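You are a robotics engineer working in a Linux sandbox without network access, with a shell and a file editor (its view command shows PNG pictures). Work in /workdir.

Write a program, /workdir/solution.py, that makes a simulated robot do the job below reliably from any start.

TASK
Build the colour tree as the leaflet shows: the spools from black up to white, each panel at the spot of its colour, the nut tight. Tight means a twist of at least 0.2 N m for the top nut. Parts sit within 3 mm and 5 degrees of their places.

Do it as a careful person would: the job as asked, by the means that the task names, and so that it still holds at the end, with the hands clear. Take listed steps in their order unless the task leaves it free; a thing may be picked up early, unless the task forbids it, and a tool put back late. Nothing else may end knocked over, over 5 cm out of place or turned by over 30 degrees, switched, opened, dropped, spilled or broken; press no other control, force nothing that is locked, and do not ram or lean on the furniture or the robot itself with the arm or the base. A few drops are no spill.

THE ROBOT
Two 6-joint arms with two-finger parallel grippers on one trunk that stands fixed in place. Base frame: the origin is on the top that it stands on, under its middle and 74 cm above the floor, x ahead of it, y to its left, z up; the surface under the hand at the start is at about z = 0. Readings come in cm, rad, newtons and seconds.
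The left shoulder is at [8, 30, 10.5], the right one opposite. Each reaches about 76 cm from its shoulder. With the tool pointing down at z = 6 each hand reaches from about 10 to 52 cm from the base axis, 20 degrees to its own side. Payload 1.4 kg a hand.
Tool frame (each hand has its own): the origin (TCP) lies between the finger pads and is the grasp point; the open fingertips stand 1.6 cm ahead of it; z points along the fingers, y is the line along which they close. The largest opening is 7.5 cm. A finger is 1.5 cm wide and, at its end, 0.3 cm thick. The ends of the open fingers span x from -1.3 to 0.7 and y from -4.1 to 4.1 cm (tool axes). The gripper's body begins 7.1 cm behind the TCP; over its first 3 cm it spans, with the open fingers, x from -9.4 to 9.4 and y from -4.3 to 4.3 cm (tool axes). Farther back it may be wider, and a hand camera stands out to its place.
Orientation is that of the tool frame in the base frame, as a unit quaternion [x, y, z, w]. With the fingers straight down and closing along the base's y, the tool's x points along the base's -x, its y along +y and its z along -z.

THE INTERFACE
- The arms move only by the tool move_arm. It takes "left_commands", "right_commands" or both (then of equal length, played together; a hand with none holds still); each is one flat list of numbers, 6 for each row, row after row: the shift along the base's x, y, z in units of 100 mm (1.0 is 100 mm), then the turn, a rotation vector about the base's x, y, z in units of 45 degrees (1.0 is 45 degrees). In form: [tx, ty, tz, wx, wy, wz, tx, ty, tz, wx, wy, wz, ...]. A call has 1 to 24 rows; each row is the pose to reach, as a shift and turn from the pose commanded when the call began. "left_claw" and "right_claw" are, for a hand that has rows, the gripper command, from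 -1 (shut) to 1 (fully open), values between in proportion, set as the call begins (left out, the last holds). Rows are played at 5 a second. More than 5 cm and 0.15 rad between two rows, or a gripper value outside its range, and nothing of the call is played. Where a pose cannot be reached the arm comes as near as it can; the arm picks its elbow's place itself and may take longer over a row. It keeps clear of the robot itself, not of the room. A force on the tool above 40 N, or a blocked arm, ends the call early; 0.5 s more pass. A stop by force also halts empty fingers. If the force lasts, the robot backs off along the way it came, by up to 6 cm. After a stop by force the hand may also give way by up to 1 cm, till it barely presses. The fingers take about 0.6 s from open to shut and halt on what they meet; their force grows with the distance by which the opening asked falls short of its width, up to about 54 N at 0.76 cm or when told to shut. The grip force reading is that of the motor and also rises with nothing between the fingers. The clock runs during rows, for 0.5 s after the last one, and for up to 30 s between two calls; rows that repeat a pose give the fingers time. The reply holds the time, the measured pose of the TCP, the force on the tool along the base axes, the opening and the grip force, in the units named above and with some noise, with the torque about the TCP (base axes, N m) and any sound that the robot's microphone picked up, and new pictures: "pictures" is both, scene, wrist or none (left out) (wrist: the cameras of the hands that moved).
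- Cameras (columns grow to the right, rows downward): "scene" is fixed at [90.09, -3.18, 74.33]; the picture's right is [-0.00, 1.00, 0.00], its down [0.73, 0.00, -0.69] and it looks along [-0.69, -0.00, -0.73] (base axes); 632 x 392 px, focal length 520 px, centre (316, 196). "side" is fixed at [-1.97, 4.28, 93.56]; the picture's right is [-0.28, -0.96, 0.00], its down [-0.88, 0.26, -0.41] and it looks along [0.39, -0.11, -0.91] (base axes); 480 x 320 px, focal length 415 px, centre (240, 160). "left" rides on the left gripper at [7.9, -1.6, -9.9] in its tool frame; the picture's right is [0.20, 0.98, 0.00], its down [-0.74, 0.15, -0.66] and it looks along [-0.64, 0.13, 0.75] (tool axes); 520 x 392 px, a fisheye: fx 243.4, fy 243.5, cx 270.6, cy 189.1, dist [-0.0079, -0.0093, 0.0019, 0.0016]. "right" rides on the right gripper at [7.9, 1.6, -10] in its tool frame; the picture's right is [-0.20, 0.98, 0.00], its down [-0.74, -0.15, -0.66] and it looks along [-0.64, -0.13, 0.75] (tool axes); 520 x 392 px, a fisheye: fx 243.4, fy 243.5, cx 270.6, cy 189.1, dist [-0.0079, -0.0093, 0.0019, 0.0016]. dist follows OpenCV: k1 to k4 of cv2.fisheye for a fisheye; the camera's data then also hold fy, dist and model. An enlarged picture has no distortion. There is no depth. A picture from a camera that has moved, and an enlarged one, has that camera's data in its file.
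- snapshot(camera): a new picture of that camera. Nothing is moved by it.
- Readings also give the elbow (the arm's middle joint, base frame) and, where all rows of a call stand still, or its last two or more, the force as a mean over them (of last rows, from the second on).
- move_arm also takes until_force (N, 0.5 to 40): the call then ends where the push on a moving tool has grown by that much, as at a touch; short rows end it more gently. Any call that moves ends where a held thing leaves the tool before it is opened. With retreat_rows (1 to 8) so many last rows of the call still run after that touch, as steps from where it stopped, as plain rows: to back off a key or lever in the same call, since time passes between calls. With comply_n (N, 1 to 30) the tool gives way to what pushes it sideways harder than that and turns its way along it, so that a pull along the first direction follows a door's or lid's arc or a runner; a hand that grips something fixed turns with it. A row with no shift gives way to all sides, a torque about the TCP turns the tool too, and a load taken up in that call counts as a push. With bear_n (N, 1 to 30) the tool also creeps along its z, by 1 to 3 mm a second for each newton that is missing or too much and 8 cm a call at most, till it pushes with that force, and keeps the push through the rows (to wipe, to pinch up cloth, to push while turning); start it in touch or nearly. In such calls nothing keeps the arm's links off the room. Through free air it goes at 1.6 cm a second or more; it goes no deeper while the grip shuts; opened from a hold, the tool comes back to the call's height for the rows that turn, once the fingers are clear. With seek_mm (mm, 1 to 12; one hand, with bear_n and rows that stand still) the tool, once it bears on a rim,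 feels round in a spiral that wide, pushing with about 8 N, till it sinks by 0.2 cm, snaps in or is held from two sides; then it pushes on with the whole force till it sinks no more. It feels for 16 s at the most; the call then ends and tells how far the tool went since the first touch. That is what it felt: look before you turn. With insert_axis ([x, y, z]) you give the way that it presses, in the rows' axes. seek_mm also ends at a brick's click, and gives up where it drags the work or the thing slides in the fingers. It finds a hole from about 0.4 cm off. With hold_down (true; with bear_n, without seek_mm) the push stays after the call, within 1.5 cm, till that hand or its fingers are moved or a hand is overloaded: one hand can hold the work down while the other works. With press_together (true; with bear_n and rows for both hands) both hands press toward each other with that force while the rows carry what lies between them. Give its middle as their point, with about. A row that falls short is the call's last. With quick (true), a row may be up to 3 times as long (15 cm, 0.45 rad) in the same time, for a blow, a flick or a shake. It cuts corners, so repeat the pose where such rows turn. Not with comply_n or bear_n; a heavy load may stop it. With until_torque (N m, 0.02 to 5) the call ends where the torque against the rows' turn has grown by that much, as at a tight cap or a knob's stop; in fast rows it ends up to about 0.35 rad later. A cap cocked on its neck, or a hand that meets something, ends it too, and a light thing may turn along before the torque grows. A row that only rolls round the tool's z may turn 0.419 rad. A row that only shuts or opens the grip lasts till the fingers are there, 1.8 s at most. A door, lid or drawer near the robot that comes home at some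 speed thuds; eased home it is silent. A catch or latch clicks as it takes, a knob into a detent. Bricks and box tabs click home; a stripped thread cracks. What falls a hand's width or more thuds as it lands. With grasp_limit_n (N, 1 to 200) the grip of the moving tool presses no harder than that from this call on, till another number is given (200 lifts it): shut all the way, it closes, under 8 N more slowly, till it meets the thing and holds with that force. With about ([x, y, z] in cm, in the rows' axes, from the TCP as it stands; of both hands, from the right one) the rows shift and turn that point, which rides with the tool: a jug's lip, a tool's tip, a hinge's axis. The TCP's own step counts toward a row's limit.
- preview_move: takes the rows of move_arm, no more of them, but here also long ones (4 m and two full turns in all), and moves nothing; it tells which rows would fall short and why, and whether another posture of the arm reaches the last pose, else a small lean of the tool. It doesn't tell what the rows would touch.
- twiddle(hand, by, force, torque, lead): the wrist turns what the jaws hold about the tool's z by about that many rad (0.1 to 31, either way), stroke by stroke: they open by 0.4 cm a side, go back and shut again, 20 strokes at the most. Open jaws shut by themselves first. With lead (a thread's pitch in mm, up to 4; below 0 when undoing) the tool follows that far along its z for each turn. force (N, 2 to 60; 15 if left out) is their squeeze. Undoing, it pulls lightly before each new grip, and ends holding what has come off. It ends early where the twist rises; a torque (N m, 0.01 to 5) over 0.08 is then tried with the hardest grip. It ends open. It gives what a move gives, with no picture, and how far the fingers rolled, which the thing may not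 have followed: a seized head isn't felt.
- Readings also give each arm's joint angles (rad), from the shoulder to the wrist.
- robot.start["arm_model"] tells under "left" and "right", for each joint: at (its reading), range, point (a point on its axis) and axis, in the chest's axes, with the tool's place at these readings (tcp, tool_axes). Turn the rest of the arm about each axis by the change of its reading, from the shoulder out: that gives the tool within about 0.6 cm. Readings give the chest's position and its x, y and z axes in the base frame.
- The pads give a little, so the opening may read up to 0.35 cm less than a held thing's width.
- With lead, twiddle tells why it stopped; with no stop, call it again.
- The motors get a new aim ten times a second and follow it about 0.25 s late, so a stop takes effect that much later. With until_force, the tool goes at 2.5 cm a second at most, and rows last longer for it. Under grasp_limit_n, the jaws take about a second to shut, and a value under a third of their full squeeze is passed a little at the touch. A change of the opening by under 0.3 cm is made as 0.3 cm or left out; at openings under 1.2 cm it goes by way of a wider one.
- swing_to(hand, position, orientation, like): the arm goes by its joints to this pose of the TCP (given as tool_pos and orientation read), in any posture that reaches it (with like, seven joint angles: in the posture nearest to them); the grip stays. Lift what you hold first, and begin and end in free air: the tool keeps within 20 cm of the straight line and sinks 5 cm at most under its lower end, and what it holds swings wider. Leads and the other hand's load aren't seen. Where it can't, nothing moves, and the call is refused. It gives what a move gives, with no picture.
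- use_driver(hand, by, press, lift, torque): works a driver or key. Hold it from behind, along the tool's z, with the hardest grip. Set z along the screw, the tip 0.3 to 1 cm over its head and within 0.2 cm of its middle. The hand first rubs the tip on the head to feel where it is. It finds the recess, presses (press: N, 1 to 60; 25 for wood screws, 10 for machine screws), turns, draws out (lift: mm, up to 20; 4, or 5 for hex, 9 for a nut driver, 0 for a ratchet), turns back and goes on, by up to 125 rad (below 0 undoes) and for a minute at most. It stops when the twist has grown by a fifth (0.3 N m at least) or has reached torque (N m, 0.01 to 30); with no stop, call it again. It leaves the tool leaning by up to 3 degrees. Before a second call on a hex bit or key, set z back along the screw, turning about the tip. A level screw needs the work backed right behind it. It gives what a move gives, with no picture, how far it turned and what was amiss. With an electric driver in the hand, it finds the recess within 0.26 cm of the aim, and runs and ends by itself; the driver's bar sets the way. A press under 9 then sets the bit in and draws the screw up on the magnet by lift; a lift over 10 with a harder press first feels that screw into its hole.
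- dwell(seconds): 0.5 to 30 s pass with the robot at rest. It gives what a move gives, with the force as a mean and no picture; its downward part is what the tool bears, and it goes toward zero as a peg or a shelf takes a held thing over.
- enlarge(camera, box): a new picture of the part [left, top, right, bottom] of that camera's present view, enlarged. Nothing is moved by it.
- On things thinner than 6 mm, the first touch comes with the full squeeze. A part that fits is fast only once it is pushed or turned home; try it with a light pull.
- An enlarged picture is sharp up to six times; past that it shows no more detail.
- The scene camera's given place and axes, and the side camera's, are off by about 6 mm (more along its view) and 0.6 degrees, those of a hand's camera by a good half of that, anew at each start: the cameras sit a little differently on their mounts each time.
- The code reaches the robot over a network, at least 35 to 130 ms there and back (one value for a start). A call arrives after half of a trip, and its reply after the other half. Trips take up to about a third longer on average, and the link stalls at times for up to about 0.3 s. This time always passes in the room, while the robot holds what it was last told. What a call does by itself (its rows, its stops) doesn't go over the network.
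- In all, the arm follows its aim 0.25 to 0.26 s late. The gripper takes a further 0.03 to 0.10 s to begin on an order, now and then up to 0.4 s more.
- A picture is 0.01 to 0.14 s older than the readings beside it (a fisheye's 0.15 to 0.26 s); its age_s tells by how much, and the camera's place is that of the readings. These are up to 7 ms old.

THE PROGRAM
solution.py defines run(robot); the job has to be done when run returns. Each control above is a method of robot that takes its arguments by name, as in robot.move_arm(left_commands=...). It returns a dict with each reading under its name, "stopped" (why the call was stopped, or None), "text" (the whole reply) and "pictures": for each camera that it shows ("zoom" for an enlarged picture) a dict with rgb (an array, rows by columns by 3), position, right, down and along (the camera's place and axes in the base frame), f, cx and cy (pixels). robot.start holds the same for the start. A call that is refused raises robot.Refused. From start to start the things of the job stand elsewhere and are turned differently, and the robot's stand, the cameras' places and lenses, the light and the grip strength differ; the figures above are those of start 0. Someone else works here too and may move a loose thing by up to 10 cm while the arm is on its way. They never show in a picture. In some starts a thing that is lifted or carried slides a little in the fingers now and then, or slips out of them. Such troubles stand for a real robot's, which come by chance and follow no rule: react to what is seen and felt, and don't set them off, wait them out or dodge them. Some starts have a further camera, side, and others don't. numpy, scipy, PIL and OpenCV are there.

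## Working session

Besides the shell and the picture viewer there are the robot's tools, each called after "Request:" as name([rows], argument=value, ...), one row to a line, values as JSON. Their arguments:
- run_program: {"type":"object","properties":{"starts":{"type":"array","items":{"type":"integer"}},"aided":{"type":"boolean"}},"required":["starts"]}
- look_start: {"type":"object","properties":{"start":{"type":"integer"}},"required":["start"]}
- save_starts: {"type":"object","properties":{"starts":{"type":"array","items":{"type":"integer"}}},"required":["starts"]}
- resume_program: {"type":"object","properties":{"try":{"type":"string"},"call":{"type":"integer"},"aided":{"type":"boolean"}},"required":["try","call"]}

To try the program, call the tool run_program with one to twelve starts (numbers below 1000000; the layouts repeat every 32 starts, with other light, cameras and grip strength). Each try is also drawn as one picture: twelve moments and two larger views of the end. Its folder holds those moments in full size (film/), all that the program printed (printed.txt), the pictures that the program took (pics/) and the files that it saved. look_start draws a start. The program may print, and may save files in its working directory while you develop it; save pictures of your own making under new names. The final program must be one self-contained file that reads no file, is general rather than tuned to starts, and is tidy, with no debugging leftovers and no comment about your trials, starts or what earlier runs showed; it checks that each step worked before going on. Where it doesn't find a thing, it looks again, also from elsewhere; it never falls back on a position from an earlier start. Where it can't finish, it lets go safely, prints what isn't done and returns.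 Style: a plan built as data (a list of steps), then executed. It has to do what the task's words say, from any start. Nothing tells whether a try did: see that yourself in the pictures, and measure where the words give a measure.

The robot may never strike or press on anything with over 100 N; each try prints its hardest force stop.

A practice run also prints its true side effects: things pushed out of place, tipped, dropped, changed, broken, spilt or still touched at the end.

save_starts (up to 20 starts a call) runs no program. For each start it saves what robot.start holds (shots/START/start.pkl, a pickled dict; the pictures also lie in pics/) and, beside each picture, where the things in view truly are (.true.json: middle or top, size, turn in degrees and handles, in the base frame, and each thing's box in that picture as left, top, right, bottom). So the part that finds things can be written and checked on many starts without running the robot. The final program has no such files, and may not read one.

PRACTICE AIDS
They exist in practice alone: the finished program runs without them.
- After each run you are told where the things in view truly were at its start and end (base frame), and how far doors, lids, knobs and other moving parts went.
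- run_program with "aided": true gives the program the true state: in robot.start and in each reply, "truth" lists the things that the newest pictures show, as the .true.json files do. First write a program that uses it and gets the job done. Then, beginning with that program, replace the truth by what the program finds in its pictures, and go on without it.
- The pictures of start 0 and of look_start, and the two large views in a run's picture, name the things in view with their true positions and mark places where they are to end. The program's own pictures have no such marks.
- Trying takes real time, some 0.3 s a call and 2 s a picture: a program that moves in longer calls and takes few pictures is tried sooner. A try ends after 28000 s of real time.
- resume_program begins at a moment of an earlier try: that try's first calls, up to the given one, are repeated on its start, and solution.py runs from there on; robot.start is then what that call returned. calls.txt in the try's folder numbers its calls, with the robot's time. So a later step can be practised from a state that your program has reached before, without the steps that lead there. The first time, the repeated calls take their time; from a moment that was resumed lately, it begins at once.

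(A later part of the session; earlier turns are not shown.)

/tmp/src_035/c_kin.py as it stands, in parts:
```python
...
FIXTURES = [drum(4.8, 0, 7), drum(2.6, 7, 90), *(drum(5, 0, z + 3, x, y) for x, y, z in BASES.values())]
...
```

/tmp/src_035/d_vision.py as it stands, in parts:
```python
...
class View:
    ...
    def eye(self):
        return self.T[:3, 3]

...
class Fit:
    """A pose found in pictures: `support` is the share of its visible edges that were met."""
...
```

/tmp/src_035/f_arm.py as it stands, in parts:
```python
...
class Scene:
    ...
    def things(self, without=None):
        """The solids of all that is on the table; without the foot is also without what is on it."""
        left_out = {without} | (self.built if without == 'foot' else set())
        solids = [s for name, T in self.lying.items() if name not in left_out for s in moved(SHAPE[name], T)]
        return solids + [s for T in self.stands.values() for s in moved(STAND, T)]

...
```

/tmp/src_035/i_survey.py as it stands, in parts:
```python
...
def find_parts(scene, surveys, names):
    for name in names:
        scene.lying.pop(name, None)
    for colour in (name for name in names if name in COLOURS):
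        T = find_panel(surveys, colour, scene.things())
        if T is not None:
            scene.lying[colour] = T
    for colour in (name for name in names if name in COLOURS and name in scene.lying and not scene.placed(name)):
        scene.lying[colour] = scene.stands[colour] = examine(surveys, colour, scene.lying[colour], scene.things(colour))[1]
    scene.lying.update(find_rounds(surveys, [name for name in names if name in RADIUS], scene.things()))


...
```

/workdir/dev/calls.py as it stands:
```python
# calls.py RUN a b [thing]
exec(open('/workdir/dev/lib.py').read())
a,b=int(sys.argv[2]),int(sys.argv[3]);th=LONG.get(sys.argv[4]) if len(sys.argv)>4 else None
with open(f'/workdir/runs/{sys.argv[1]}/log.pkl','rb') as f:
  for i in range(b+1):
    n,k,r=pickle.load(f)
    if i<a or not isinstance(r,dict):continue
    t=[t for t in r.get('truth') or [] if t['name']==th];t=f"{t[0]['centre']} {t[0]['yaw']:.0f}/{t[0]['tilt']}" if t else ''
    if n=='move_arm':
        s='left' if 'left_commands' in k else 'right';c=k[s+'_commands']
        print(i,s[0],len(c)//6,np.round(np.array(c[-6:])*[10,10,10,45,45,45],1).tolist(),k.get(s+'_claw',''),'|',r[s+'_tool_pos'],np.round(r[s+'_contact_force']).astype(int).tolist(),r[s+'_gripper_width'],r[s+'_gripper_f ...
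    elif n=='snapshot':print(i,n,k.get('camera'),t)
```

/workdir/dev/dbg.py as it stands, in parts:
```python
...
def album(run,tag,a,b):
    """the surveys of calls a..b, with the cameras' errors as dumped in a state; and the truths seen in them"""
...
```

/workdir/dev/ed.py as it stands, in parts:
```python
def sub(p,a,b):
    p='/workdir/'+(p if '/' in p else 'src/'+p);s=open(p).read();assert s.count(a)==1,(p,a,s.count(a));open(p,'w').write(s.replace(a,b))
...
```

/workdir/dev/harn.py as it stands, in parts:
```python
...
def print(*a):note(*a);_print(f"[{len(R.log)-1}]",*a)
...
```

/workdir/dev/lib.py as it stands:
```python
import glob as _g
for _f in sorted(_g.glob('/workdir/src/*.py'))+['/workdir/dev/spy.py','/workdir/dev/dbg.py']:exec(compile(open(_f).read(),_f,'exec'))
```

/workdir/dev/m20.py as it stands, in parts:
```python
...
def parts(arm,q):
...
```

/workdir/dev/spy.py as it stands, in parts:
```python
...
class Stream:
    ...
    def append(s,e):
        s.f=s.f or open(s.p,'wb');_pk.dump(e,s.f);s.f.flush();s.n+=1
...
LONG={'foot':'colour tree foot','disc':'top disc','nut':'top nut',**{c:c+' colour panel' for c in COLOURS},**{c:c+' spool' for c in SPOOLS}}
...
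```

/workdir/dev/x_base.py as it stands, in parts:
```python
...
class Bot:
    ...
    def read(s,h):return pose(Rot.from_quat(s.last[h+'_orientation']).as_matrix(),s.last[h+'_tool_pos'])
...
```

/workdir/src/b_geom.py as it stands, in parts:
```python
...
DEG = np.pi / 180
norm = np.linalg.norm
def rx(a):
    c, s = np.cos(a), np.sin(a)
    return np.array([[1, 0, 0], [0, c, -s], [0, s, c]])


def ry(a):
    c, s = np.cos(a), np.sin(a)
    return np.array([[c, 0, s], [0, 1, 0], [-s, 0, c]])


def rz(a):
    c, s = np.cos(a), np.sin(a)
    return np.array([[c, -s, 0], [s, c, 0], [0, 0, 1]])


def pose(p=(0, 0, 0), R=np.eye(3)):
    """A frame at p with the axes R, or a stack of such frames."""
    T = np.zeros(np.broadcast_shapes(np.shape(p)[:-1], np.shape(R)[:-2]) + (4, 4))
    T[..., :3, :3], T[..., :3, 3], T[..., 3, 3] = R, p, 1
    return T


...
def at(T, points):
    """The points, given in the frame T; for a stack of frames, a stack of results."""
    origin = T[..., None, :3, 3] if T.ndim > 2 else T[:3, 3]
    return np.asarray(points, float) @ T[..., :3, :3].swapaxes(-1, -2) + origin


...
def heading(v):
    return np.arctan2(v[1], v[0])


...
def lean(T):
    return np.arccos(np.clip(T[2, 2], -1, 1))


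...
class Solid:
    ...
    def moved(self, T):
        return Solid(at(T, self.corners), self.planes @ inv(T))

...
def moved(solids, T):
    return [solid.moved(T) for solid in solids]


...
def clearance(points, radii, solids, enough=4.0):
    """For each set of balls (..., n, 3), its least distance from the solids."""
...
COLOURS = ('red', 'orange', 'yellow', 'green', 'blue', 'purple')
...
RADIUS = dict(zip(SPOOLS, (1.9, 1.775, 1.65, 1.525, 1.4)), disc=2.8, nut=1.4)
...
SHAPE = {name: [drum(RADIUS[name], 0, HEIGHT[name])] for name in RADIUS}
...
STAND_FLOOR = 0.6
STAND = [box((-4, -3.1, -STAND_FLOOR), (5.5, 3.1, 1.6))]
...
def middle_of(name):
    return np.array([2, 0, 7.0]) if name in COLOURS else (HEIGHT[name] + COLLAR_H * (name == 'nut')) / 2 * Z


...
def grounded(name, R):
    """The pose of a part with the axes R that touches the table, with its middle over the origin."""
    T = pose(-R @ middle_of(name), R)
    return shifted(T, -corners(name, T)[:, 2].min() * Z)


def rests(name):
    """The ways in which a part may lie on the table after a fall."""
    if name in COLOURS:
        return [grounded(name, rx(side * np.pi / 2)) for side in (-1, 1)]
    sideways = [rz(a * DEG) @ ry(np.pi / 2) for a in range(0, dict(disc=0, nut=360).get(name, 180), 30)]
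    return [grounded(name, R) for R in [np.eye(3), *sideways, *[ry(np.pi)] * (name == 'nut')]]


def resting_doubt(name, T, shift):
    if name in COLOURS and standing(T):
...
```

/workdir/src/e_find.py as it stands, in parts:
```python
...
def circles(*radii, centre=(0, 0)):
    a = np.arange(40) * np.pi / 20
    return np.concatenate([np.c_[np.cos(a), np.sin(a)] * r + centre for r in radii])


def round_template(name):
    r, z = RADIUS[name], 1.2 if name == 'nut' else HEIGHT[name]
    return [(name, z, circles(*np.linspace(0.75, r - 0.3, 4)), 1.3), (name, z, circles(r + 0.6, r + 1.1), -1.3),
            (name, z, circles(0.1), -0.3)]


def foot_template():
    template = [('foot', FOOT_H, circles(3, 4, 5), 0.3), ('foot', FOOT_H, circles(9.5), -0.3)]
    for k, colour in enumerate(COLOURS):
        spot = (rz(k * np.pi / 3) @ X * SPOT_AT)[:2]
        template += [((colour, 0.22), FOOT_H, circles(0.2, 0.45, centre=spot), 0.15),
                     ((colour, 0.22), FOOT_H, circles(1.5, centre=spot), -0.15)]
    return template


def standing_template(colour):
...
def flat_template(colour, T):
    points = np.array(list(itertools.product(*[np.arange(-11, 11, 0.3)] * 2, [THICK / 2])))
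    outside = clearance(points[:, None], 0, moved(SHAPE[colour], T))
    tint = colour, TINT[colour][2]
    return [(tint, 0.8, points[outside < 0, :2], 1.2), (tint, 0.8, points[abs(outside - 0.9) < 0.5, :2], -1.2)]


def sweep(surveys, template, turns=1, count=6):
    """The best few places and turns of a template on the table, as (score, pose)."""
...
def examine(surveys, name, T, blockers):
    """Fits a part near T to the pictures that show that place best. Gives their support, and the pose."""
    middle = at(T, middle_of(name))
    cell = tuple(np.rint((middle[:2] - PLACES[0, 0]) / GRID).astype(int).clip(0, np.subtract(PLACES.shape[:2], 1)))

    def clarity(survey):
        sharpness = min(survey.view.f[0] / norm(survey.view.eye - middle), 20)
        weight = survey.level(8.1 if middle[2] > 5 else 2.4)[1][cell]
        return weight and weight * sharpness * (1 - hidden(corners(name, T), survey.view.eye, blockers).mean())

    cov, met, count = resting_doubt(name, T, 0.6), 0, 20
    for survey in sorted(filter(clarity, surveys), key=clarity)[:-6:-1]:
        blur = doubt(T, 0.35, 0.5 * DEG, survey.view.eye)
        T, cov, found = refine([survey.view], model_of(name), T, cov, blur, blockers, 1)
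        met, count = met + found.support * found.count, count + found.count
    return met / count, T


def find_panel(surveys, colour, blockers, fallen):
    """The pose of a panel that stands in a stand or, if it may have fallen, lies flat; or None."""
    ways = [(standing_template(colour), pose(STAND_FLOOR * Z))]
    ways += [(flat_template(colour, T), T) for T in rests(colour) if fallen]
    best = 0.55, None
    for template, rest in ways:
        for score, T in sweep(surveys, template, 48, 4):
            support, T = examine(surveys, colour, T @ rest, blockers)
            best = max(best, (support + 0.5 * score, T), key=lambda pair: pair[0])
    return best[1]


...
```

View /tmp/a.png

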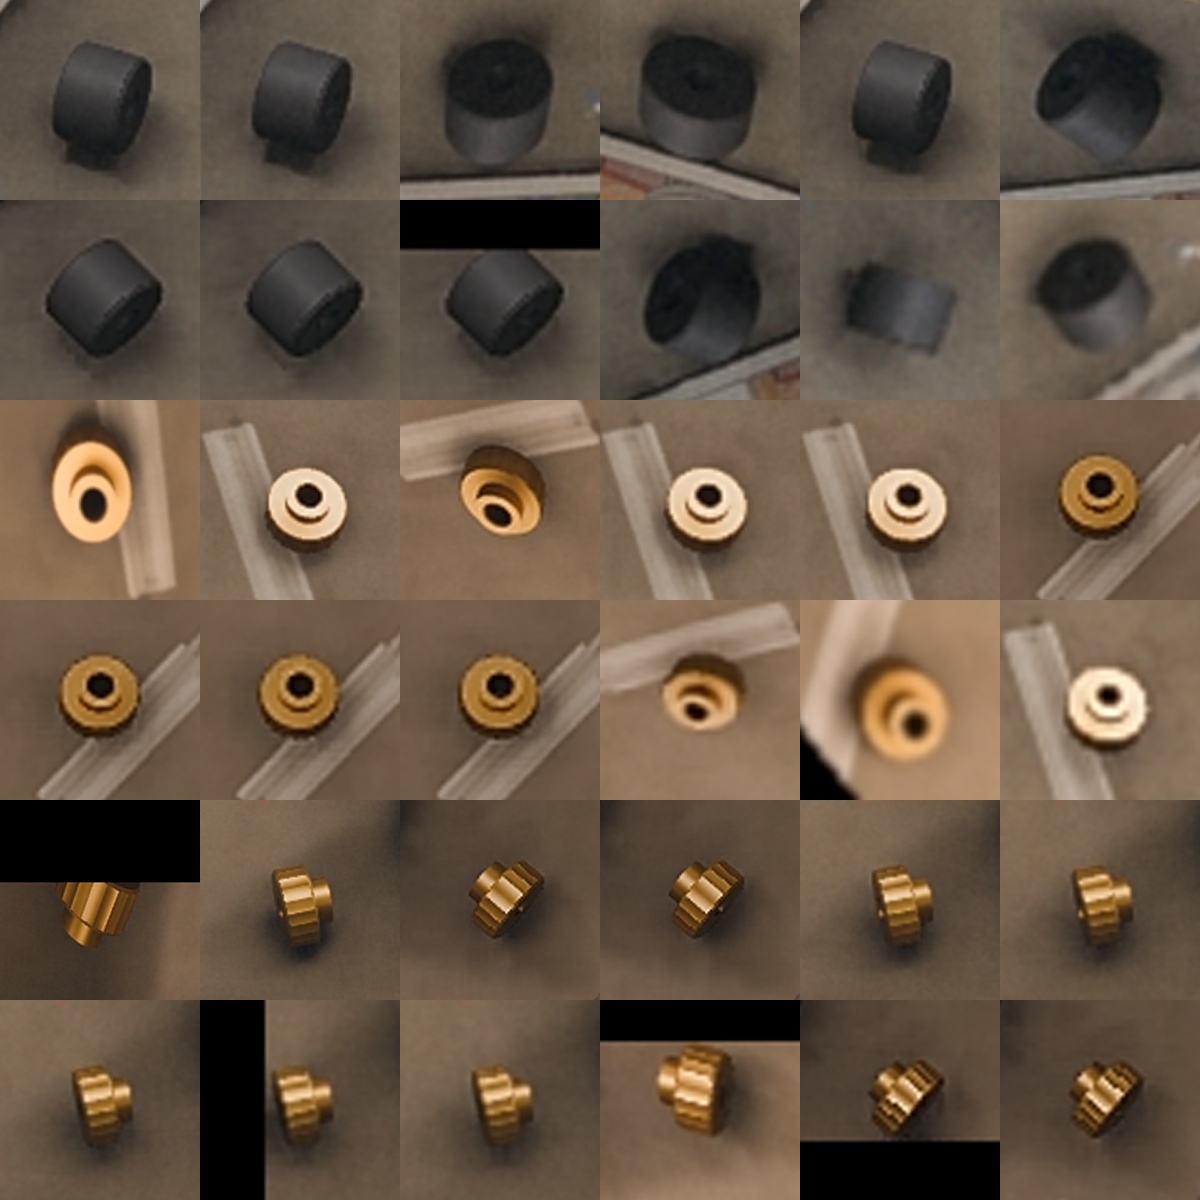

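```bash
cd /workdir; export OMP_NUM_THREADS=1; cat > /tmp/ed2.py <<'EOF'
exec(open('dev/ed.py').read())
sub('e_find.py','''def foot_template''','''def sideways_template(name):
    r = RADIUS[name]
    return [(name, round(1.7 * r, 1), circles(0.3, 0.7), 1.3), (name, round(1.7 * r, 1), circles(r + 0.7, r + 1.2), -1.3)]


def foot_template''')
sub('b_geom.py','''def rests(name):
    """The ways in which a part may lie on the table after a fall."""
    if name in COLOURS:
        return [grounded(name, rx(side * np.pi / 2)) for side in (-1, 1)]
    sideways = [rz(a * DEG) @ ry(np.pi / 2) for a in range(0, dict(disc=0, nut=360).get(name, 180), 30)]
    return [grounded(name, R) for R in [np.eye(3), *sideways, *[ry(np.pi)] * (name == 'nut')]]


''','')
s=open('src/e_find.py').read()
s=s[:s.index('def find_panel')]+'''def candidates(surveys, name, blockers, fallen):
    """Poses in which a part may be, each with its worth. One that has fallen may lie any way up."""
    if name in COLOURS:
        faces = [grounded(name, rx(side * np.pi / 2)) for side in (-1, 1) if fallen]
        ways = [(standing_template(name), [pose(STAND_FLOOR * Z)]), *((flat_template(name, T), [T]) for T in faces)]
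    else:
        ends = [grounded(name, ry(a * DEG)) for a in ((0, 180) if fallen and name == 'nut' else (0,))]
        sides = [grounded(name, rz(a * DEG) @ ry(np.pi / 2)) for a in range(0, 360 if name == 'nut' else 180, 30)]
        ways = [(round_template(name), ends), *[(sideways_template(name), sides)] * (fallen and name != 'disc')]
    for template, rests in ways:
        for score, T in sweep(surveys, template, *((48, 4) if name in COLOURS else (1, 10 if name == 'nut' else 6))):
            if name in COLOURS or clearance(at(T, [0.5 * Z]), 0, blockers + FIXTURES) > 0.5:
                for rest in rests:
                    support, found = examine(surveys, name, T @ rest, blockers)
                    yield support + 0.5 * score, found


def find_panel(surveys, colour, blockers, fallen):
    return max([(0.55, None), *candidates(surveys, colour, blockers, colour in fallen)], key=lambda pair: pair[0])[1]


def find_rounds(surveys, names, blockers, fallen):
    """The poses of the turned parts. The spools look alike, so the places are shared out among all."""
    places, worths, poses = [], np.zeros((len(names), 40 * len(names))), {}
    for row, name in enumerate(names):
        for worth, T in candidates(surveys, name, blockers, name in fallen):
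            if worth > 0.72:
                middle = at(T, middle_of(name))
                column = next((k for k, p in enumerate(places) if norm(p - middle) < 2), len(places))
                places += [middle] * (column == len(places))
                if worth > worths[row, column]:
                    worths[row, column], poses[row, column] = worth, T
    return {names[row]: poses[row, column] for row, column in zip(*linear_sum_assignment(-worths)) if worths[row, column]}
'''
open('src/e_find.py','w').write(s)
EOF
python3 /tmp/ed2.py
cat > dev/m32.py <<'EOF'
# m32.py RUN state a b name : candidates of a fallen part
exec(open('dev/lib.py').read())
sc,sv,th=album(sys.argv[1],*map(int,sys.argv[2:5]));name=sys.argv[5];t=th[LONG[name]];print(len(sv),t['centre'],t['yaw'],t['tilt'])
sc.lying.pop(name,None);bl=[s for n,T in sc.lying.items() if n not in RADIUS or n in sc.built for s in moved(SHAPE[n],T)]+[s for T in sc.stands.values() for s in moved(STAND,T)]
t0=time.time();_ex=examine;S=[]
def examine(*a):
    r=_ex(*a);S.append(r[0]);return r
C=[(w,S[-1],T) for w,T in candidates(sv,name,bl,True)]
for w,s,B in sorted(C,key=lambda c:-c[0])[:9]:print(round(w,2),round(s,2),at(B,middle_of(name)),'tilt',round(lean(B)/DEG),'axis',round(heading(B[:3,2])/DEG))
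print(len(C),round(time.time()-t0),'s')
EOF
python3 dev/m32.py 035_start38 3 147 271 "dark grey" & python3 dev/m32.py 035_start66 14 1281 1362 nut >/tmp/o1; python3 dev/m32.py 035_start66 14 1395 1529 nut >/tmp/o2; wait; cat /tmp/o1 /tmp/o2
```

```text
57 [47.6, -6.4, 1.7] -72.0 90
1.21 0.74 [47.75 -6.58  1.77] tilt 90 axis 18
1.21 0.74 [47.75 -6.6   1.77] tilt 90 axis 17
0.99 0.52 [47.96 -6.9   1.77] tilt 90 axis 119
0.97 0.5 [47.89 -6.69  1.77] tilt 90 axis 104
0.95 0.48 [48.34 -6.69  1.77] tilt 90 axis 130
0.9 0.43 [47.8  -6.68  1.77] tilt 90 axis 57
0.89 0.5 [  8.15 -22.15   1.77] tilt 90 axis 0
0.89 0.5 [ 9.01 35.87  1.78] tilt 90 axis 38
0.88 0.49 [ 9.06 36.24  1.78] tilt 90 axis 59
41 16 s
46 [18.1, -9.1, 0.9] 59.0 180
0.91 0.71 [18.26 -9.31  0.54] tilt 180 axis 138
0.9 0.71 [18.17 -9.31  1.14] tilt 0 axis -29
0.76 0.54 [52.55 24.21  1.4 ] tilt 90 axis 67
0.74 0.53 [52.61 26.14  1.4 ] tilt 90 axis 74
0.72 0.5 [52.35 23.9   1.4 ] tilt 90 axis 118
0.71 0.5 [52.56 24.02  1.4 ] tilt 90 axis -113
0.7 0.48 [53.12 24.29  1.4 ] tilt 90 axis -53
0.69 0.47 [52.37 23.76  1.4 ] tilt 90 axis 25
0.68 0.47 [52.13 25.18  1.4 ] tilt 90 axis -178
44 17 s
60 [25.3, 23.6, 1.3] -121.0 90
1.02 0.73 [25.1  23.42  1.4 ] tilt 90 axis 150
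0.84 0.55 [24.96 23.44  1.4 ] tilt 90 axis 57
0.82 0.52 [25.18 23.26  1.4 ] tilt 90 axis -38
0.79 0.5 [24.97 23.46  1.4 ] tilt 90 axis -120
0.79 0.5 [25.06 23.41  1.4 ] tilt 90 axis -150
0.79 0.49 [25.11 23.47  1.4 ] tilt 90 axis 36
0.78 0.49 [24.93 23.32  1.4 ] tilt 90 axis 135
0.77 0.47 [24.89 23.36  1.4 ] tilt 90 axis 91
0.75 0.46 [24.97 23.43  1.4 ] tilt 90 axis 179
44 21 s
```

```bash
cd /workdir; export OMP_NUM_THREADS=1; cat > /tmp/ed3.py <<'EOF'
exec(open('dev/ed.py').read())
sub('e_find.py','''    r = RADIUS[name]
    return [(name, round(1.7 * r, 1), circles(0.3, 0.7), 1.3), (name, round(1.7 * r, 1), circles(r + 0.7, r + 1.2), -1.3)]''',
'''    r, z = RADIUS[name], round(1.7 * RADIUS[name], 1)
    return [(name, z, circles(0.3, 0.7), 0.7), (name, z, circles(r + 0.7, r + 1.2), -0.7)]''')
sub('e_find.py','''that show that place best. Gives their support, and the pose."""''','''that show that place best."""''')
sub('e_find.py','''    return met / count, T
''','''    return Fit(T, cov, met, count)
''')
sub('e_find.py','''                for rest in rests:
                    support, found = examine(surveys, name, T @ rest, blockers)
                    yield support + 0.5 * score, found
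''','''                fits = [examine(surveys, name, T @ rest, blockers) for rest in rests]
                found = max(fits, key=lambda f: (f.support - 0.4) * f.count)
                yield found.support + 0.5 * score, found.T
''')
sub('e_find.py','40 * len(names)','20 * len(names)')
sub('i_survey.py','scene.things(colour))[1]','scene.things(colour)).T')
EOF
python3 /tmp/ed3.py
cat > dev/m32.py <<'EOF'
# m32.py RUN state a b name : candidates of a fallen part
exec(open('dev/lib.py').read())
sc,sv,th=album(sys.argv[1],*map(int,sys.argv[2:5]))
for name in sys.argv[5:]:
  t=th[LONG[name]];print(name,len(sv),t['centre'],t['yaw'],t['tilt'])
  sc.lying.pop(name,None);bl=[s for n,T in sc.lying.items() if n not in RADIUS or n in sc.built for s in moved(SHAPE[n],T)]+[s for n,T in sc.stands.items() for s in moved(STAND,T) if n!=name]
  t0=time.time();_ex=examine;S=[]
  def examine(*a):
    r=_ex(*a);S.append((round((r.support-.4)*r.count),round(lean(r.T)/DEG)));return r
  C=[]
  for w,T in candidates(sv,name,bl,True):C.append((w,sorted(S)[::-1][:2],T));S.clear()
  examine=_ex
  for w,s,B in sorted(C,key=lambda c:-c[0])[:3]:print(' ',round(w,2),s,at(B,middle_of(name)),'tilt',round(lean(B)/DEG),'axis',round(heading(B[:3,2])/DEG))
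  print(' ',len(C),round(time.time()-t0),'s')
EOF
(python3 dev/m32.py 035_start38 3 147 271 "dark grey" nut white "middle grey" blue; python3 dev/m32.py 035_start41 12 1070 1155 nut green) & python3 dev/m32.py 035_start66 14 1281 1362 nut >/tmp/o1; python3 dev/m32.py 035_start66 14 1395 1529 nut >/tmp/o2;python3 dev/m32.py 035_start66 3 141 219 nut "dark grey" >>/tmp/o2; wait; cat /tmp/o1 /tmp/o2
```

```text
dark grey 57 [47.6, -6.4, 1.7] -72.0 90
  1.0 [(172, 90), (172, 90)] [47.75 -6.58  1.77] tilt 90 axis 18
  0.71 [(39, 90), (31, 90)] [ 9.01 35.87  1.78] tilt 90 axis 38
  0.71 [(29, 90), (16, 90)] [  8.15 -22.15   1.77] tilt 90 axis 0
  11 15 s
nut 57 [19.5, -49.2, 0.9] -46.0 0
  1.06 [(115, 0), (66, 180)] [ 19.34 -49.55   1.14] tilt 0 axis -93
  0.7 [(71, 90), (70, 90)] [55.2 -6.9  1.4] tilt 90 axis -136
  0.7 [(78, 0), (71, 180)] [54.94 -7.2   1.15] tilt 0 axis -157
  7 19 s
white 57 [20.9, 8.8, 1.2] -25.0 0
  1.18 [(107, 0)] [20.91  8.81  1.2 ] tilt 0 axis -137
  0.95 [(100, 0)] [ 35.01 -16.17   1.21] tilt 0 axis 85
  0.69 [(35, 90), (31, 90)] [4.51 2.13 1.4 ] tilt 90 axis 9
  11 13 s
middle grey 57 [23.5, -31.2, 1.2] 22.0 0
  1.31 [(206, 0)] [ 23.51 -31.53   1.2 ] tilt 0 axis -32
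  0.78 [(104, 0)] [ 36.53 -16.06   1.18] tilt 0 axis -29
  0.75 [(78, 90), (64, 90)] [ 23.85 -31.45   1.65] tilt 90 axis 118
  12 20 s
blue 57 [44.0, 15.4, 7.4] 13.0 2
  0.82 [(179, 2)] [44.13 15.35  7.58] tilt 2 axis 102
  0.47 [(-71, 2)] [42.44 15.11  7.61] tilt 2 axis 97
  0.25 [(-122, 1)] [23.51  0.63  7.6 ] tilt 1 axis 60
  8 11 s
nut 46 [18.1, -9.1, 0.9] 59.0 180
  0.91 [(193, 180), (136, 0)] [18.26 -9.31  0.54] tilt 180 axis 138
  0.66 [(64, 90), (58, 90)] [52.55 24.21  1.4 ] tilt 90 axis 67
  0.58 [(33, 90), (32, 90)] [51.22 13.7   1.4 ] tilt 90 axis -97
  7 16 s
nut 60 [25.3, 23.6, 1.3] -121.0 90
  0.89 [(136, 90), (68, 90)] [25.1  23.42  1.4 ] tilt 90 axis 150
  0.66 [(66, 180), (48, 0)] [25.23 23.52  0.55] tilt 180 axis 72
  0.65 [(57, 90), (52, 90)] [52.72 26.1   1.4 ] tilt 90 axis 75
  7 21 s
nut 46 [14.1, -6.5, 0.9] 57.0 0
  0.89 [(138, 0), (57, 180)] [14.25 -6.84  1.14] tilt 0 axis 1
  0.66 [(56, 90), (54, 90)] [52.03 23.86  1.4 ] tilt 90 axis 22
  0.65 [(49, 90), (36, 90)] [51.52 13.73  1.4 ] tilt 90 axis 15
  7 15 s
dark grey 46 [15.7, 20.3, 1.2] 10.0 0
  1.27 [(219, 0)] [15.72 20.03  1.2 ] tilt 0 axis -47
  0.72 [(32, 90), (12, 90)] [ 9.03 36.56  1.77] tilt 90 axis -1
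  0.69 [(42, 90), (42, 90)] [15.73 19.95  1.77] tilt 90 axis 88
  10 11 sTraceback (most recent call last):
  File "/workdir/dev/m32.py", line 3, in <module>
    sc,sv,th=album(sys.argv[1],*map(int,sys.argv[2:5]))
             ~~~~~^^^^^^^^^^^^^^^^^^^^^^^^^^^^^^^^^^^^^
  File "/workdir/dev/dbg.py", line 74, in album
    sc=state(run,tag,a);log=load(run);sv=[];th={}
  File "/workdir/dev/dbg.py", line 66, in state
    return restore(Stub(rd),f'/workdir/runs/{run}/state_{tag}.pkl')
  File "<string>", line 2, in restore
FileNotFoundError: [Errno 2] No such file or directory: '/workdir/runs/035_start41/state_12.pkl'
```

```bash
cd /workdir; diff -rq src /tmp/src_035; sed -n '/^def examine/,$p' src/e_find.py; sed -n '/^def middle_of/,$p' src/b_geom.py
```

```text
Files src/b_geom.py and /tmp/src_035/b_geom.py differ
Files src/e_find.py and /tmp/src_035/e_find.py differ
Files src/i_survey.py and /tmp/src_035/i_survey.py differ
def examine(surveys, name, T, blockers):
    """Fits a part near T to the pictures that show that place best."""
    middle = at(T, middle_of(name))
    cell = tuple(np.rint((middle[:2] - PLACES[0, 0]) / GRID).astype(int).clip(0, np.subtract(PLACES.shape[:2], 1)))

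    def clarity(survey):
        sharpness = min(survey.view.f[0] / norm(survey.view.eye - middle), 20)
        weight = survey.level(8.1 if middle[2] > 5 else 2.4)[1][cell]
        return weight and weight * sharpness * (1 - hidden(corners(name, T), survey.view.eye, blockers).mean())

    cov, met, count = resting_doubt(name, T, 0.6), 0, 20
    for survey in sorted(filter(clarity, surveys), key=clarity)[:-6:-1]:
        blur = doubt(T, 0.35, 0.5 * DEG, survey.view.eye)
        T, cov, found = refine([survey.view], model_of(name), T, cov, blur, blockers, 1)
        met, count = met + found.support * found.count, count + found.count
    return Fit(T, cov, met, count)


def candidates(surveys, name, blockers, fallen):
    """Poses in which a part may be, each with its worth. One that has fallen may lie any way up."""
    if name in COLOURS:
        faces = [grounded(name, rx(side * np.pi / 2)) for side in (-1, 1) if fallen]
        ways = [(standing_template(name), [pose(STAND_FLOOR * Z)]), *((flat_template(name, T), [T]) for T in faces)]
    else:
        ends = [grounded(name, ry(a * DEG)) for a in ((0, 180) if fallen and name == 'nut' else (0,))]
        sides = [grounded(name, rz(a * DEG) @ ry(np.pi / 2)) for a in range(0, 360 if name == 'nut' else 180, 30)]
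        ways = [(round_template(name), ends), *[(sideways_template(name), sides)] * (fallen and name != 'disc')]
    for template, rests in ways:
        for score, T in sweep(surveys, template, *((48, 4) if name in COLOURS else (1, 10 if name == 'nut' else 6))):
            if name in COLOURS or clearance(at(T, [0.5 * Z]), 0, blockers + FIXTURES) > 0.5:
                fits = [examine(surveys, name, T @ rest, blockers) for rest in rests]
                found = max(fits, key=lambda f: (f.support - 0.4) * f.count)
                yield found.support + 0.5 * score, found.T


def find_panel(surveys, colour, blockers, fallen):
    return max([(0.55, None), *candidates(surveys, colour, blockers, colour in fallen)], key=lambda pair: pair[0])[1]


def find_rounds(surveys, names, blockers, fallen):
    """The poses of the turned parts. The spools look alike, so the places are shared out among all."""
    places, worths, poses = [], np.zeros((len(names), 20 * len(names))), {}
    for row, name in enumerate(names):
        for worth, T in candidates(surveys, name, blockers, name in fallen):
            if worth > 0.72:
                middle = at(T, middle_of(name))
                column = next((k for k, p in enumerate(places) if norm(p - middle) < 2), len(places))
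                places += [middle] * (column == len(places))
                if worth > worths[row, column]:
                    worths[row, column], poses[row, column] = worth, T
    return {names[row]: poses[row, column] for row, column in zip(*linear_sum_assignment(-worths)) if worths[row, column]}
def middle_of(name):
    return np.array([2, 0, 7.0]) if name in COLOURS else (HEIGHT[name] + COLLAR_H * (name == 'nut')) / 2 * Z


def standing(T):
    return lean(T) < 20 * DEG


def grounded(name, R):
    """The pose of a part with the axes R that touches the table, with its middle over the origin."""
    T = pose(-R @ middle_of(name), R)
    return shifted(T, -corners(name, T)[:, 2].min() * Z)


def resting_doubt(name, T, shift):
    if name in COLOURS and standing(T):
        return doubt(T, [shift, shift, 0.1], np.radians([3, 1, 7]), axes=T[:3, :3])
    if name in COLOURS:
        return doubt(T, [shift, shift, 0.3], np.radians([4, 4, 4]), at(T, middle_of(name)))
    return doubt(T, [shift, shift, 0.03], np.radians([0.1, 0.1, 8 if abs(T[2, 2]) < 0.5 else 0.1]), at(T, middle_of(name)))
```

```bash
cd /workdir; export OMP_NUM_THREADS=1; awk '/> put the purple/,/> put the blue/' runs/035_start36/notes.txt | cut -c1-210 | head -60
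```

```text
[805] > put the purple panel in its slot
[812]  look l 0.62/286 [ 0.  -0.3  0.1] err[-0.06 -0.19 -0.13] tilt 2.1/2 yaw -0.2
[815]  look ss 0.71/137 0.72/118 [-0.1  0.   0.1] err[-0.2  -0.18 -0.06] tilt 1.9/2 yaw -0.1
[817]  loc l 0.69/198 [-0.1 -0.2  0.1] err[-0.17 -0.38  0.02] tilt 2.0/2 yaw -0.1
[824]  empty True 0.91/36 cant 0.1
[826]  look ss 0.81/124 0.85/82 [-0.1  0.2 -0. ] err[-0.19 -0.27  0.15] tilt 0.6/1 yaw 0.1
[828]  loc l 0.87/156 [-0.1  0.1  0. ] err[-0.25 -0.28  0.11] tilt 0.6/1 yaw 0.3
[830]  look ss 0.82/124 0.86/82 [ 0.   0.1 -0. ] err[-0.2  -0.25  0.06] tilt 0.6/1 yaw 0.0
[832]  loc l 0.88/156 [0. 0. 0.] err[-0.26 -0.28  0.12] tilt 0.7/1 yaw 0.3
[835]  look ss 0.59/125 [-0.2  0.9 -1.3] err[-0.5  -0.27  0.07] tilt 31.5/32 yaw 0.1
[837]  loc l 0.83/154 [-0.1  0.9 -1.2] err[-0.45 -0.27  0.14] tilt 31.6/32 yaw 0.2
[840]  look ss 0.59/123 [-0.2  0.  -0.2] err[-0.61 -0.25 -0.1 ] tilt 31.5/32 yaw -0.2
[842]  loc r 0.51/118 [ 0.  -0.1 -0. ] err[-0.42 -0.41  0.03] tilt 31.5/32 yaw 0.0
[842] Trouble with "put the purple panel in its slot": the right arm cannot reach
[842] regain
[931] survey foot [-0.3 -0.4] -0.1 gre 0.1/1 blu 0.2/-1 dis 0.2 nut 0.2 base [[-0.7, -0.4], [-0.0, 0.0]] t 924
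[937]  look rss 0.65/268 0.62/134 0.49/124 [ 0.6  0.5 -0.1] err[-0.28 -0.04  0.08] tilt 11.8/12 yaw -0.9
[941]  look ss 0.63/134 0.51/124 [-0.  0.  0.] err[-0.39 -0.04  0.09] tilt 11.8/12 yaw -0.9
[943]  loc l 0.85/172 [ 0.1 -0.1 -0.1] err[-0.22 -0.16 -0.07] tilt 11.6/12 yaw -0.4
[945]  look ss 0.63/134 0.50/124 [-0.1  0.1  0.2] err[-0.38 -0.07  0.11] tilt 11.9/12 yaw -0.7
[947]  loc l 0.87/172 [-0.  0. -0.] err[-0.23 -0.17 -0.07] tilt 11.6/12 yaw -0.4
[951]  look ss 0.50/139 0.83/123 [ 0.1  0.1 -0.1] err[-0.36 -0.19  0.05] tilt 102.8/103 yaw 0.5
[953]  loc l 0.81/170 [ 0.  -0.  -0.1] err[-0.37 -0.29  0.04] tilt 102.7/103 yaw 0.4
[956]  look ss 0.48/139 0.83/122 [ 0.   0.1 -0. ] err[-0.38 -0.2   0.  ] tilt 102.8/103 yaw 0.5
[958]  loc r 0.51/186 [-0.   0.1 -0. ] err[-0.42 -0.21  0.01] tilt 102.6/103 yaw 0.5
[960] Trouble with "put the purple panel in its slot": something is in the way of the right hand
[960] regain
[1053] survey foot [-0.3 -0.4] -0.1 gre 0.2/0 blu 0.1/-1 dis 0.2 nut 0.3 base [[-0.8, -0.4], [0.0, -0.1]] t 1115
[1059]  look rss 0.62/258 0.62/132 0.48/127 [1.  0.5 0.4] err[-0.35 -0.11  0.12] tilt 18.3/18 yaw -0.1
[1060] Trouble with "put the purple panel in its slot": the right arm was stopped in row 4 (right hand): the arm was blocked (forearm on something outside); the commanded pose is now the measured one
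[1060] regain
[1149] survey foot [-0.3 -0.4] -0.1 gre 0.3/1 blu 0.1/-1 dis 0.2 nut 0.4 base [[-0.8, -0.4], [0.0, -0.1]] t 1278
[1155]  look rss 0.64/262 0.65/132 0.49/126 [1.  0.4 0.4] err[-0.3  -0.07  0.07] tilt 17.3/17 yaw -1.0
[1159]  look ss 0.64/132 0.49/126 [-0.  0.  0.] err[-0.32 -0.05  0.07] tilt 17.4/17 yaw -1.0
[1161]  loc l 0.87/176 [ 0.1  0.  -0.2] err[-0.18 -0.06 -0.09] tilt 17.1/17 yaw -0.7
[1163]  look ss 0.66/132 0.51/126 [-0.1 -0.   0.2] err[-0.33 -0.04  0.08] tilt 17.4/17 yaw -0.9
[1165]  loc l 0.86/176 [ 0.  0. -0.] err[-0.18 -0.06 -0.09] tilt 17.1/17 yaw -0.6
[1168]  look ss 0.57/127 [-0.2  0.1 -0.2] err[-0.61 -0.23 -0.05] tilt 36.7/37 yaw -0.8
[1170]  loc l 0.86/176 [-0.  0. -0.] err[-0.49 -0.28  0.14] tilt 36.8/37 yaw -0.7
[1173]  look ss 0.56/127 [-0.2  0.1 -0.2] err[-0.56 -0.22 -0.07] tilt 36.7/37 yaw -0.9
[1175]  loc r 0.62/158 [ 0.1 -0.1 -0.1] err[-0.33 -0.37  0.06] tilt 36.8/37 yaw -0.3
[1184]  look ss 0.48/125 [-0.2  0.1  0. ] err[-0.51 -0.2  -0.  ] tilt 37.3/37 yaw -0.1
[1186]  loc r 0.69/28 [-0.2  0.   0.1] err[-0.34 -0.24  0.05] tilt 37.3/37 yaw -0.0
[1187]  look ss 0.47/124 [-0.1  0.1 -0.1] err[-0.44 -0.19 -0.01] tilt 37.0/37 yaw -0.2
[1189]  loc r 0.66/28 [0. 0. 0.] err[-0.31 -0.25  0.08] tilt 37.0/37 yaw -0.1
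[1192]  look ss 0.38/132 [0. 0. 0.] err[-0.41 -0.2  -0.04] tilt 92.0/92 yaw -0.8
[1194]  loc r 0.78/28 [0.1 0.1 0. ] err[-0.36 -0.16  0.05] tilt 91.3/92 yaw 1.1
[1196]  look ss 0.38/132 [0. 0. 0.] err[-0.36 -0.15  0.06] tilt 91.3/92 yaw 1.2
[1198]  loc l 0.73/202 [-0.1 -0.2 -0. ] err[-0.43 -0.33 -0.12] tilt 92.5/92 yaw -2.4
[1206]  look ss 0.51/113 [-0.   0.1  0. ] err[-0.35 -0.26  0.05] tilt 91.8/91 yaw -1.0
[1208]  loc l 0.78/158 [0.  0.1 0. ] err[-0.29 -0.21  0.02] tilt 91.6/91 yaw -0.8
[1225]   w 0.38/30 4 [2.13 0.5  2.37] [ 0.4 -1.1  0.2] Fz 0
[1238]   w 0.46/389 3 [0.59 0.38 1.88] [-0.1 -1.4 -0.2] Fz 1
[1250]   w 0.50/391 3 [ 0.06 -0.16  1.79] [-0.4 -0.3  0.3] Fz 2
[1262]   w 0.49/1154 3 [ 0.07 -0.09  1.92] [-0.4 -0.1  0.4] Fz 2
[1274]   w 0.48/1151 3 [-0.04  0.04  1.91] [-0.2 -0.1  0.3] Fz 2
[1289]   w 0.46/231 4 [-0.04 -0.12  0.9 ] [-1.4 -0.2  0.7] Fz 1
[1303]  sits purple True 0.54/1157 0.47/956 0.63/964 0.47/444 0.58/297 0.62/188 [-0.01 -0.01 -0.02] [-1.1 -0.   0.4]
[1303] > put the blue panel in its slot
```

```bash
cd /workdir; export OMP_NUM_THREADS=1; awk '/> put the disc/,/cpu/' runs/035_start70/notes.txt | cut -c1-250 | head -40
```

```text
[1173] > put the disc on the rod
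[1185]  loc l 0.76/242 [ 0.1 -0.2  0.1] err[-0.37  0.54  0.08] tilt 0.3/0
[1188] Trouble with "put the disc on the rod": something is in the way of the left hand
[1188] regain
[1195] Trouble with "put the disc on the rod": the left arm was stopped in row 9 (left hand): the force on the tool passed its limit at 40 N (the readings are from after the stop); the commanded pose is now the measured one
[1195] regain
[1277] survey foot [-0.5  0.8] -0.5 dis 0.3 nut 0.6 base [[-2.0, 0.9], [0.9, 0.9]] t 1182
[1293]  loc r 0.75/230 [0.1 0.3 0.1] err[-0.32  0.92  0.08] tilt 0.1/0
[1297] Trouble with "put the disc on the rod": something is in the way of the right hand
[1297] regain
[1381] survey foot [-0.5  0.8] -0.5 dis 0.2 nut 0.5 base [[-2.0, 0.8], [0.9, 0.9]] t 1312
[1400]  loc r 0.50/230 [-0.1  0.   0.1] err[-0.55  0.76  0.06] tilt 0.3/0
[1402] Trouble with "put the disc on the rod": something is in the way of the right hand
[1402] regain
[1485] survey foot [-0.5  0.8] -0.5 dis 0.2 nut 0.6 base [[-2.0, 0.8], [0.9, 0.8]] t 1438
[1503]  loc r 0.71/232 [0.  0.2 0.1] err[-0.49  0.93  0.07] tilt 0.2/0
[1505] Trouble with "put the disc on the rod": something is in the way of the right hand
[1507] Not done: put the disc on the rod; screw the nut on tight; see that the red panel still stands upright; see that the orange panel still stands upright; see that the yellow panel still stands upright; see that the green panel still stands uprig
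[1507] cpu 230
```

```bash
cd /workdir; export OMP_NUM_THREADS=1; python3 dev/calls.py 035_start36 832 846 purple | cut -c1-200; echo; python3 dev/calls.py 035_start36 948 962 purple | cut -c1-200; echo; python3 dev/calls.py 035_start36 1052 1063 purple | cut -c1-230; grep "survey foot" runs/035_start36/notes.txt | head -1; grep -n "Trouble" runs/035_start36/notes.txt | cut -c1-150
```

```text
833 l 23 [-11.8, -35.7, 25.9, -34.1, -25.6, -78.1]  | [30.58, 2.94, 39.21] [-2, 0, -3] 0.42 53.5 [30.3, -0.8, 37.6] -88/32 
834 r 2 [0.0, 0.0, 0.0, 0.0, 0.0, 0.0] -0.19999999999999996 | [24.82, -39.76, 37.05] [1, 2, 0] 3.02 0.1 [30.3, -0.8, 37.6] -88/32 
836 snapshot left [30.3, -0.8, 37.6] -88/32
838 r 24 [-2.8, 29.7, -9.3, 32.2, -35.9, 109.9]  | [22.18, -9.98, 27.69] [0, 1, 2] 3.02 0.0 [30.3, -0.8, 37.6] -88/32 
839 r 6 [7.8, 1.3, 2.7, 1.2, -6.8, -0.0]  | [24.54, -9.38, 29.06] [0, -1, -1] 3.02 0.1 [30.3, -0.8, 37.7] -88/32 
841 snapshot right [30.3, -0.8, 37.7] -88/32
843 r 2 [0.0, 0.0, 0.0, 0.0, 0.0, 0.0] 0.20533333333333315 | [24.82, -9.29, 28.9] [-2, 1, 0] 4.51 0.1 [30.3, -0.8, 37.7] -88/32 
844 l 4 [0.1, -0.0, 2.6, -0.0, -0.9, 0.4]  | [30.56, 2.86, 41.82] [-1, 1, -3] 0.42 54.1 [30.3, -0.9, 40.2] -88/32 
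845 l 20 [-6.2, 36.7, -5.6, 17.6, 22.9, 114.4]  | [24.5, 39.47, 36.4] [1, 0, 0] 0.42 53.9 [25.9, 40.7, 34.0] 27/10 
846 r 24 [-5.0, -31.0, 6.6, -26.6, 41.5, -112.1]  | [19.77, -40.6, 35.8] [0, 1, -2] 4.51 0.1 [25.8, 40.7, 33.9] 27/10 

948 l 20 [14.5, -31.4, -11.9, -106.9, 3.4, -27.7]  | [38.93, 8.29, 24.14] [0, 0, 2] 0.42 53.7 [40.0, 4.3, 24.7] -12/103 
949 r 2 [0.0, 0.0, 0.0, 0.0, 0.0, 0.0] -0.19999999999999996 | [21.32, -43.91, 35.69] [1, 0, 2] 3.02 0.0 [40.0, 4.3, 24.7] -12/103 
952 snapshot left [40.0, 4.3, 24.7] -12/103
954 r 21 [10.9, 33.7, -8.7, 91.5, 33.2, 48.7]  | [32.11, -10.26, 26.79] [0, 0, 2] 3.02 0.1 [40.0, 4.3, 24.7] -12/103 
957 snapshot right [40.0, 4.3, 24.7] -12/103
959 r 8 [1.8, 6.0, 1.7, 6.2, 1.9, 2.5]  | [33.69, -4.27, 28.49] [-1, -2, 0] 3.02 0.1 [40.0, 4.3, 24.7] -12/103 
960 r 2 [-2.1, -2.7, -0.8, -2.2, -0.2, -0.4]  | [32.19, -6.75, 27.83] [2, 2, 0] 3.02 0.0 [40.0, 4.3, 24.7] -12/103 
961 r 2 [0.0, 0.0, 0.0, 0.0, 0.0, 0.0] 0.20533333333333315 | [32.07, -6.73, 27.83] [1, 0, 1] 4.51 0.1 [40.0, 4.3, 24.7] -12/103 
962 l 4 [-0.0, 0.1, 2.3, 0.7, 0.3, 0.3]  | [38.88, 8.34, 26.54] [0, -1, -4] 0.42 54.2 [39.9, 4.3, 27.1] -12/103 

1053 r 24 [6.0, -30.1, 12.9, 8.6, -33.7, -83.6]  | [24.96, -40.17, 28.22] [0, 0, -2] 4.51 0.0 [25.8, 41.2, 33.4] 28/18 
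1054 r 24 [25.2, 35.3, 4.2, -60.4, -38.5, 85.8]  | [49.93, -5.23, 31.74] [-3, -1, -1] 4.51 0.1 [25.8, 41.2, 33.5] 28/18 
1055 r 15 [-21.1, 32.1, 3.0, 4.4, -68.3, 53.3]  | [28.89, 27.22, 35.43] [-3, -4, 0] 4.51 0.0 [25.8, 41.2, 33.5] 28/18 
1056 snapshot right [25.8, 41.2, 33.5] 28/18
1060 r 24 [14.9, -59.4, -2.3, 36.6, 111.6, -72.6]  | [31.3, 26.71, 30.93] [3, 2, 0] 4.51 0.1 [25.8, 41.2, 33.5] 28/18 stopped in row 4 (right hand): the arm was blocked (forearm on somethi
1061 r 2 [0.0, 0.0, 0.0, 0.0, 0.0, 0.0] 0.6026666666666667 | [31.31, 26.83, 30.72] [4, 2, 1] 6.02 0.0 [25.8, 41.2, 33.5] 28/18 
1062 r 10 [2.9, -4.7, 4.1, -0.3, -0.2, -0.1]  | [34.66, 22.54, 33.93] [2, 1, -1] 6.02 0.0 [25.8, 41.2, 33.5] 28/18 
1063 l 4 [-0.4, 0.0, 2.2, -0.3, 0.8, 0.1]  | [23.73, 39.84, 38.1] [1, -1, -2] 0.42 53.7 [25.5, 41.4, 35.7] 29/18 
[84] survey foot [-0.3 -0.4] -0.1 red 0.1/0 ora 0.3/0 yel 0.2/0 gre 0.3/0 blu 0.2/-1 pur 0.5/-0 bla 0.1 dar 0.1 mid 0.1 lig 0.2 whi 0.2 dis 0.2 nut 0.5 base [[-0.7, -0.3], [-0.2, -0.2]] t 107
131:[842] Trouble with "put the purple panel in its slot": the right arm cannot reach
143:[960] Trouble with "put the purple panel in its slot": something is in the way of the right hand
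147:[1060] Trouble with "put the purple panel in its slot": the right arm was stopped in row 4 (right hand): the arm was blocked (forearm on something
```

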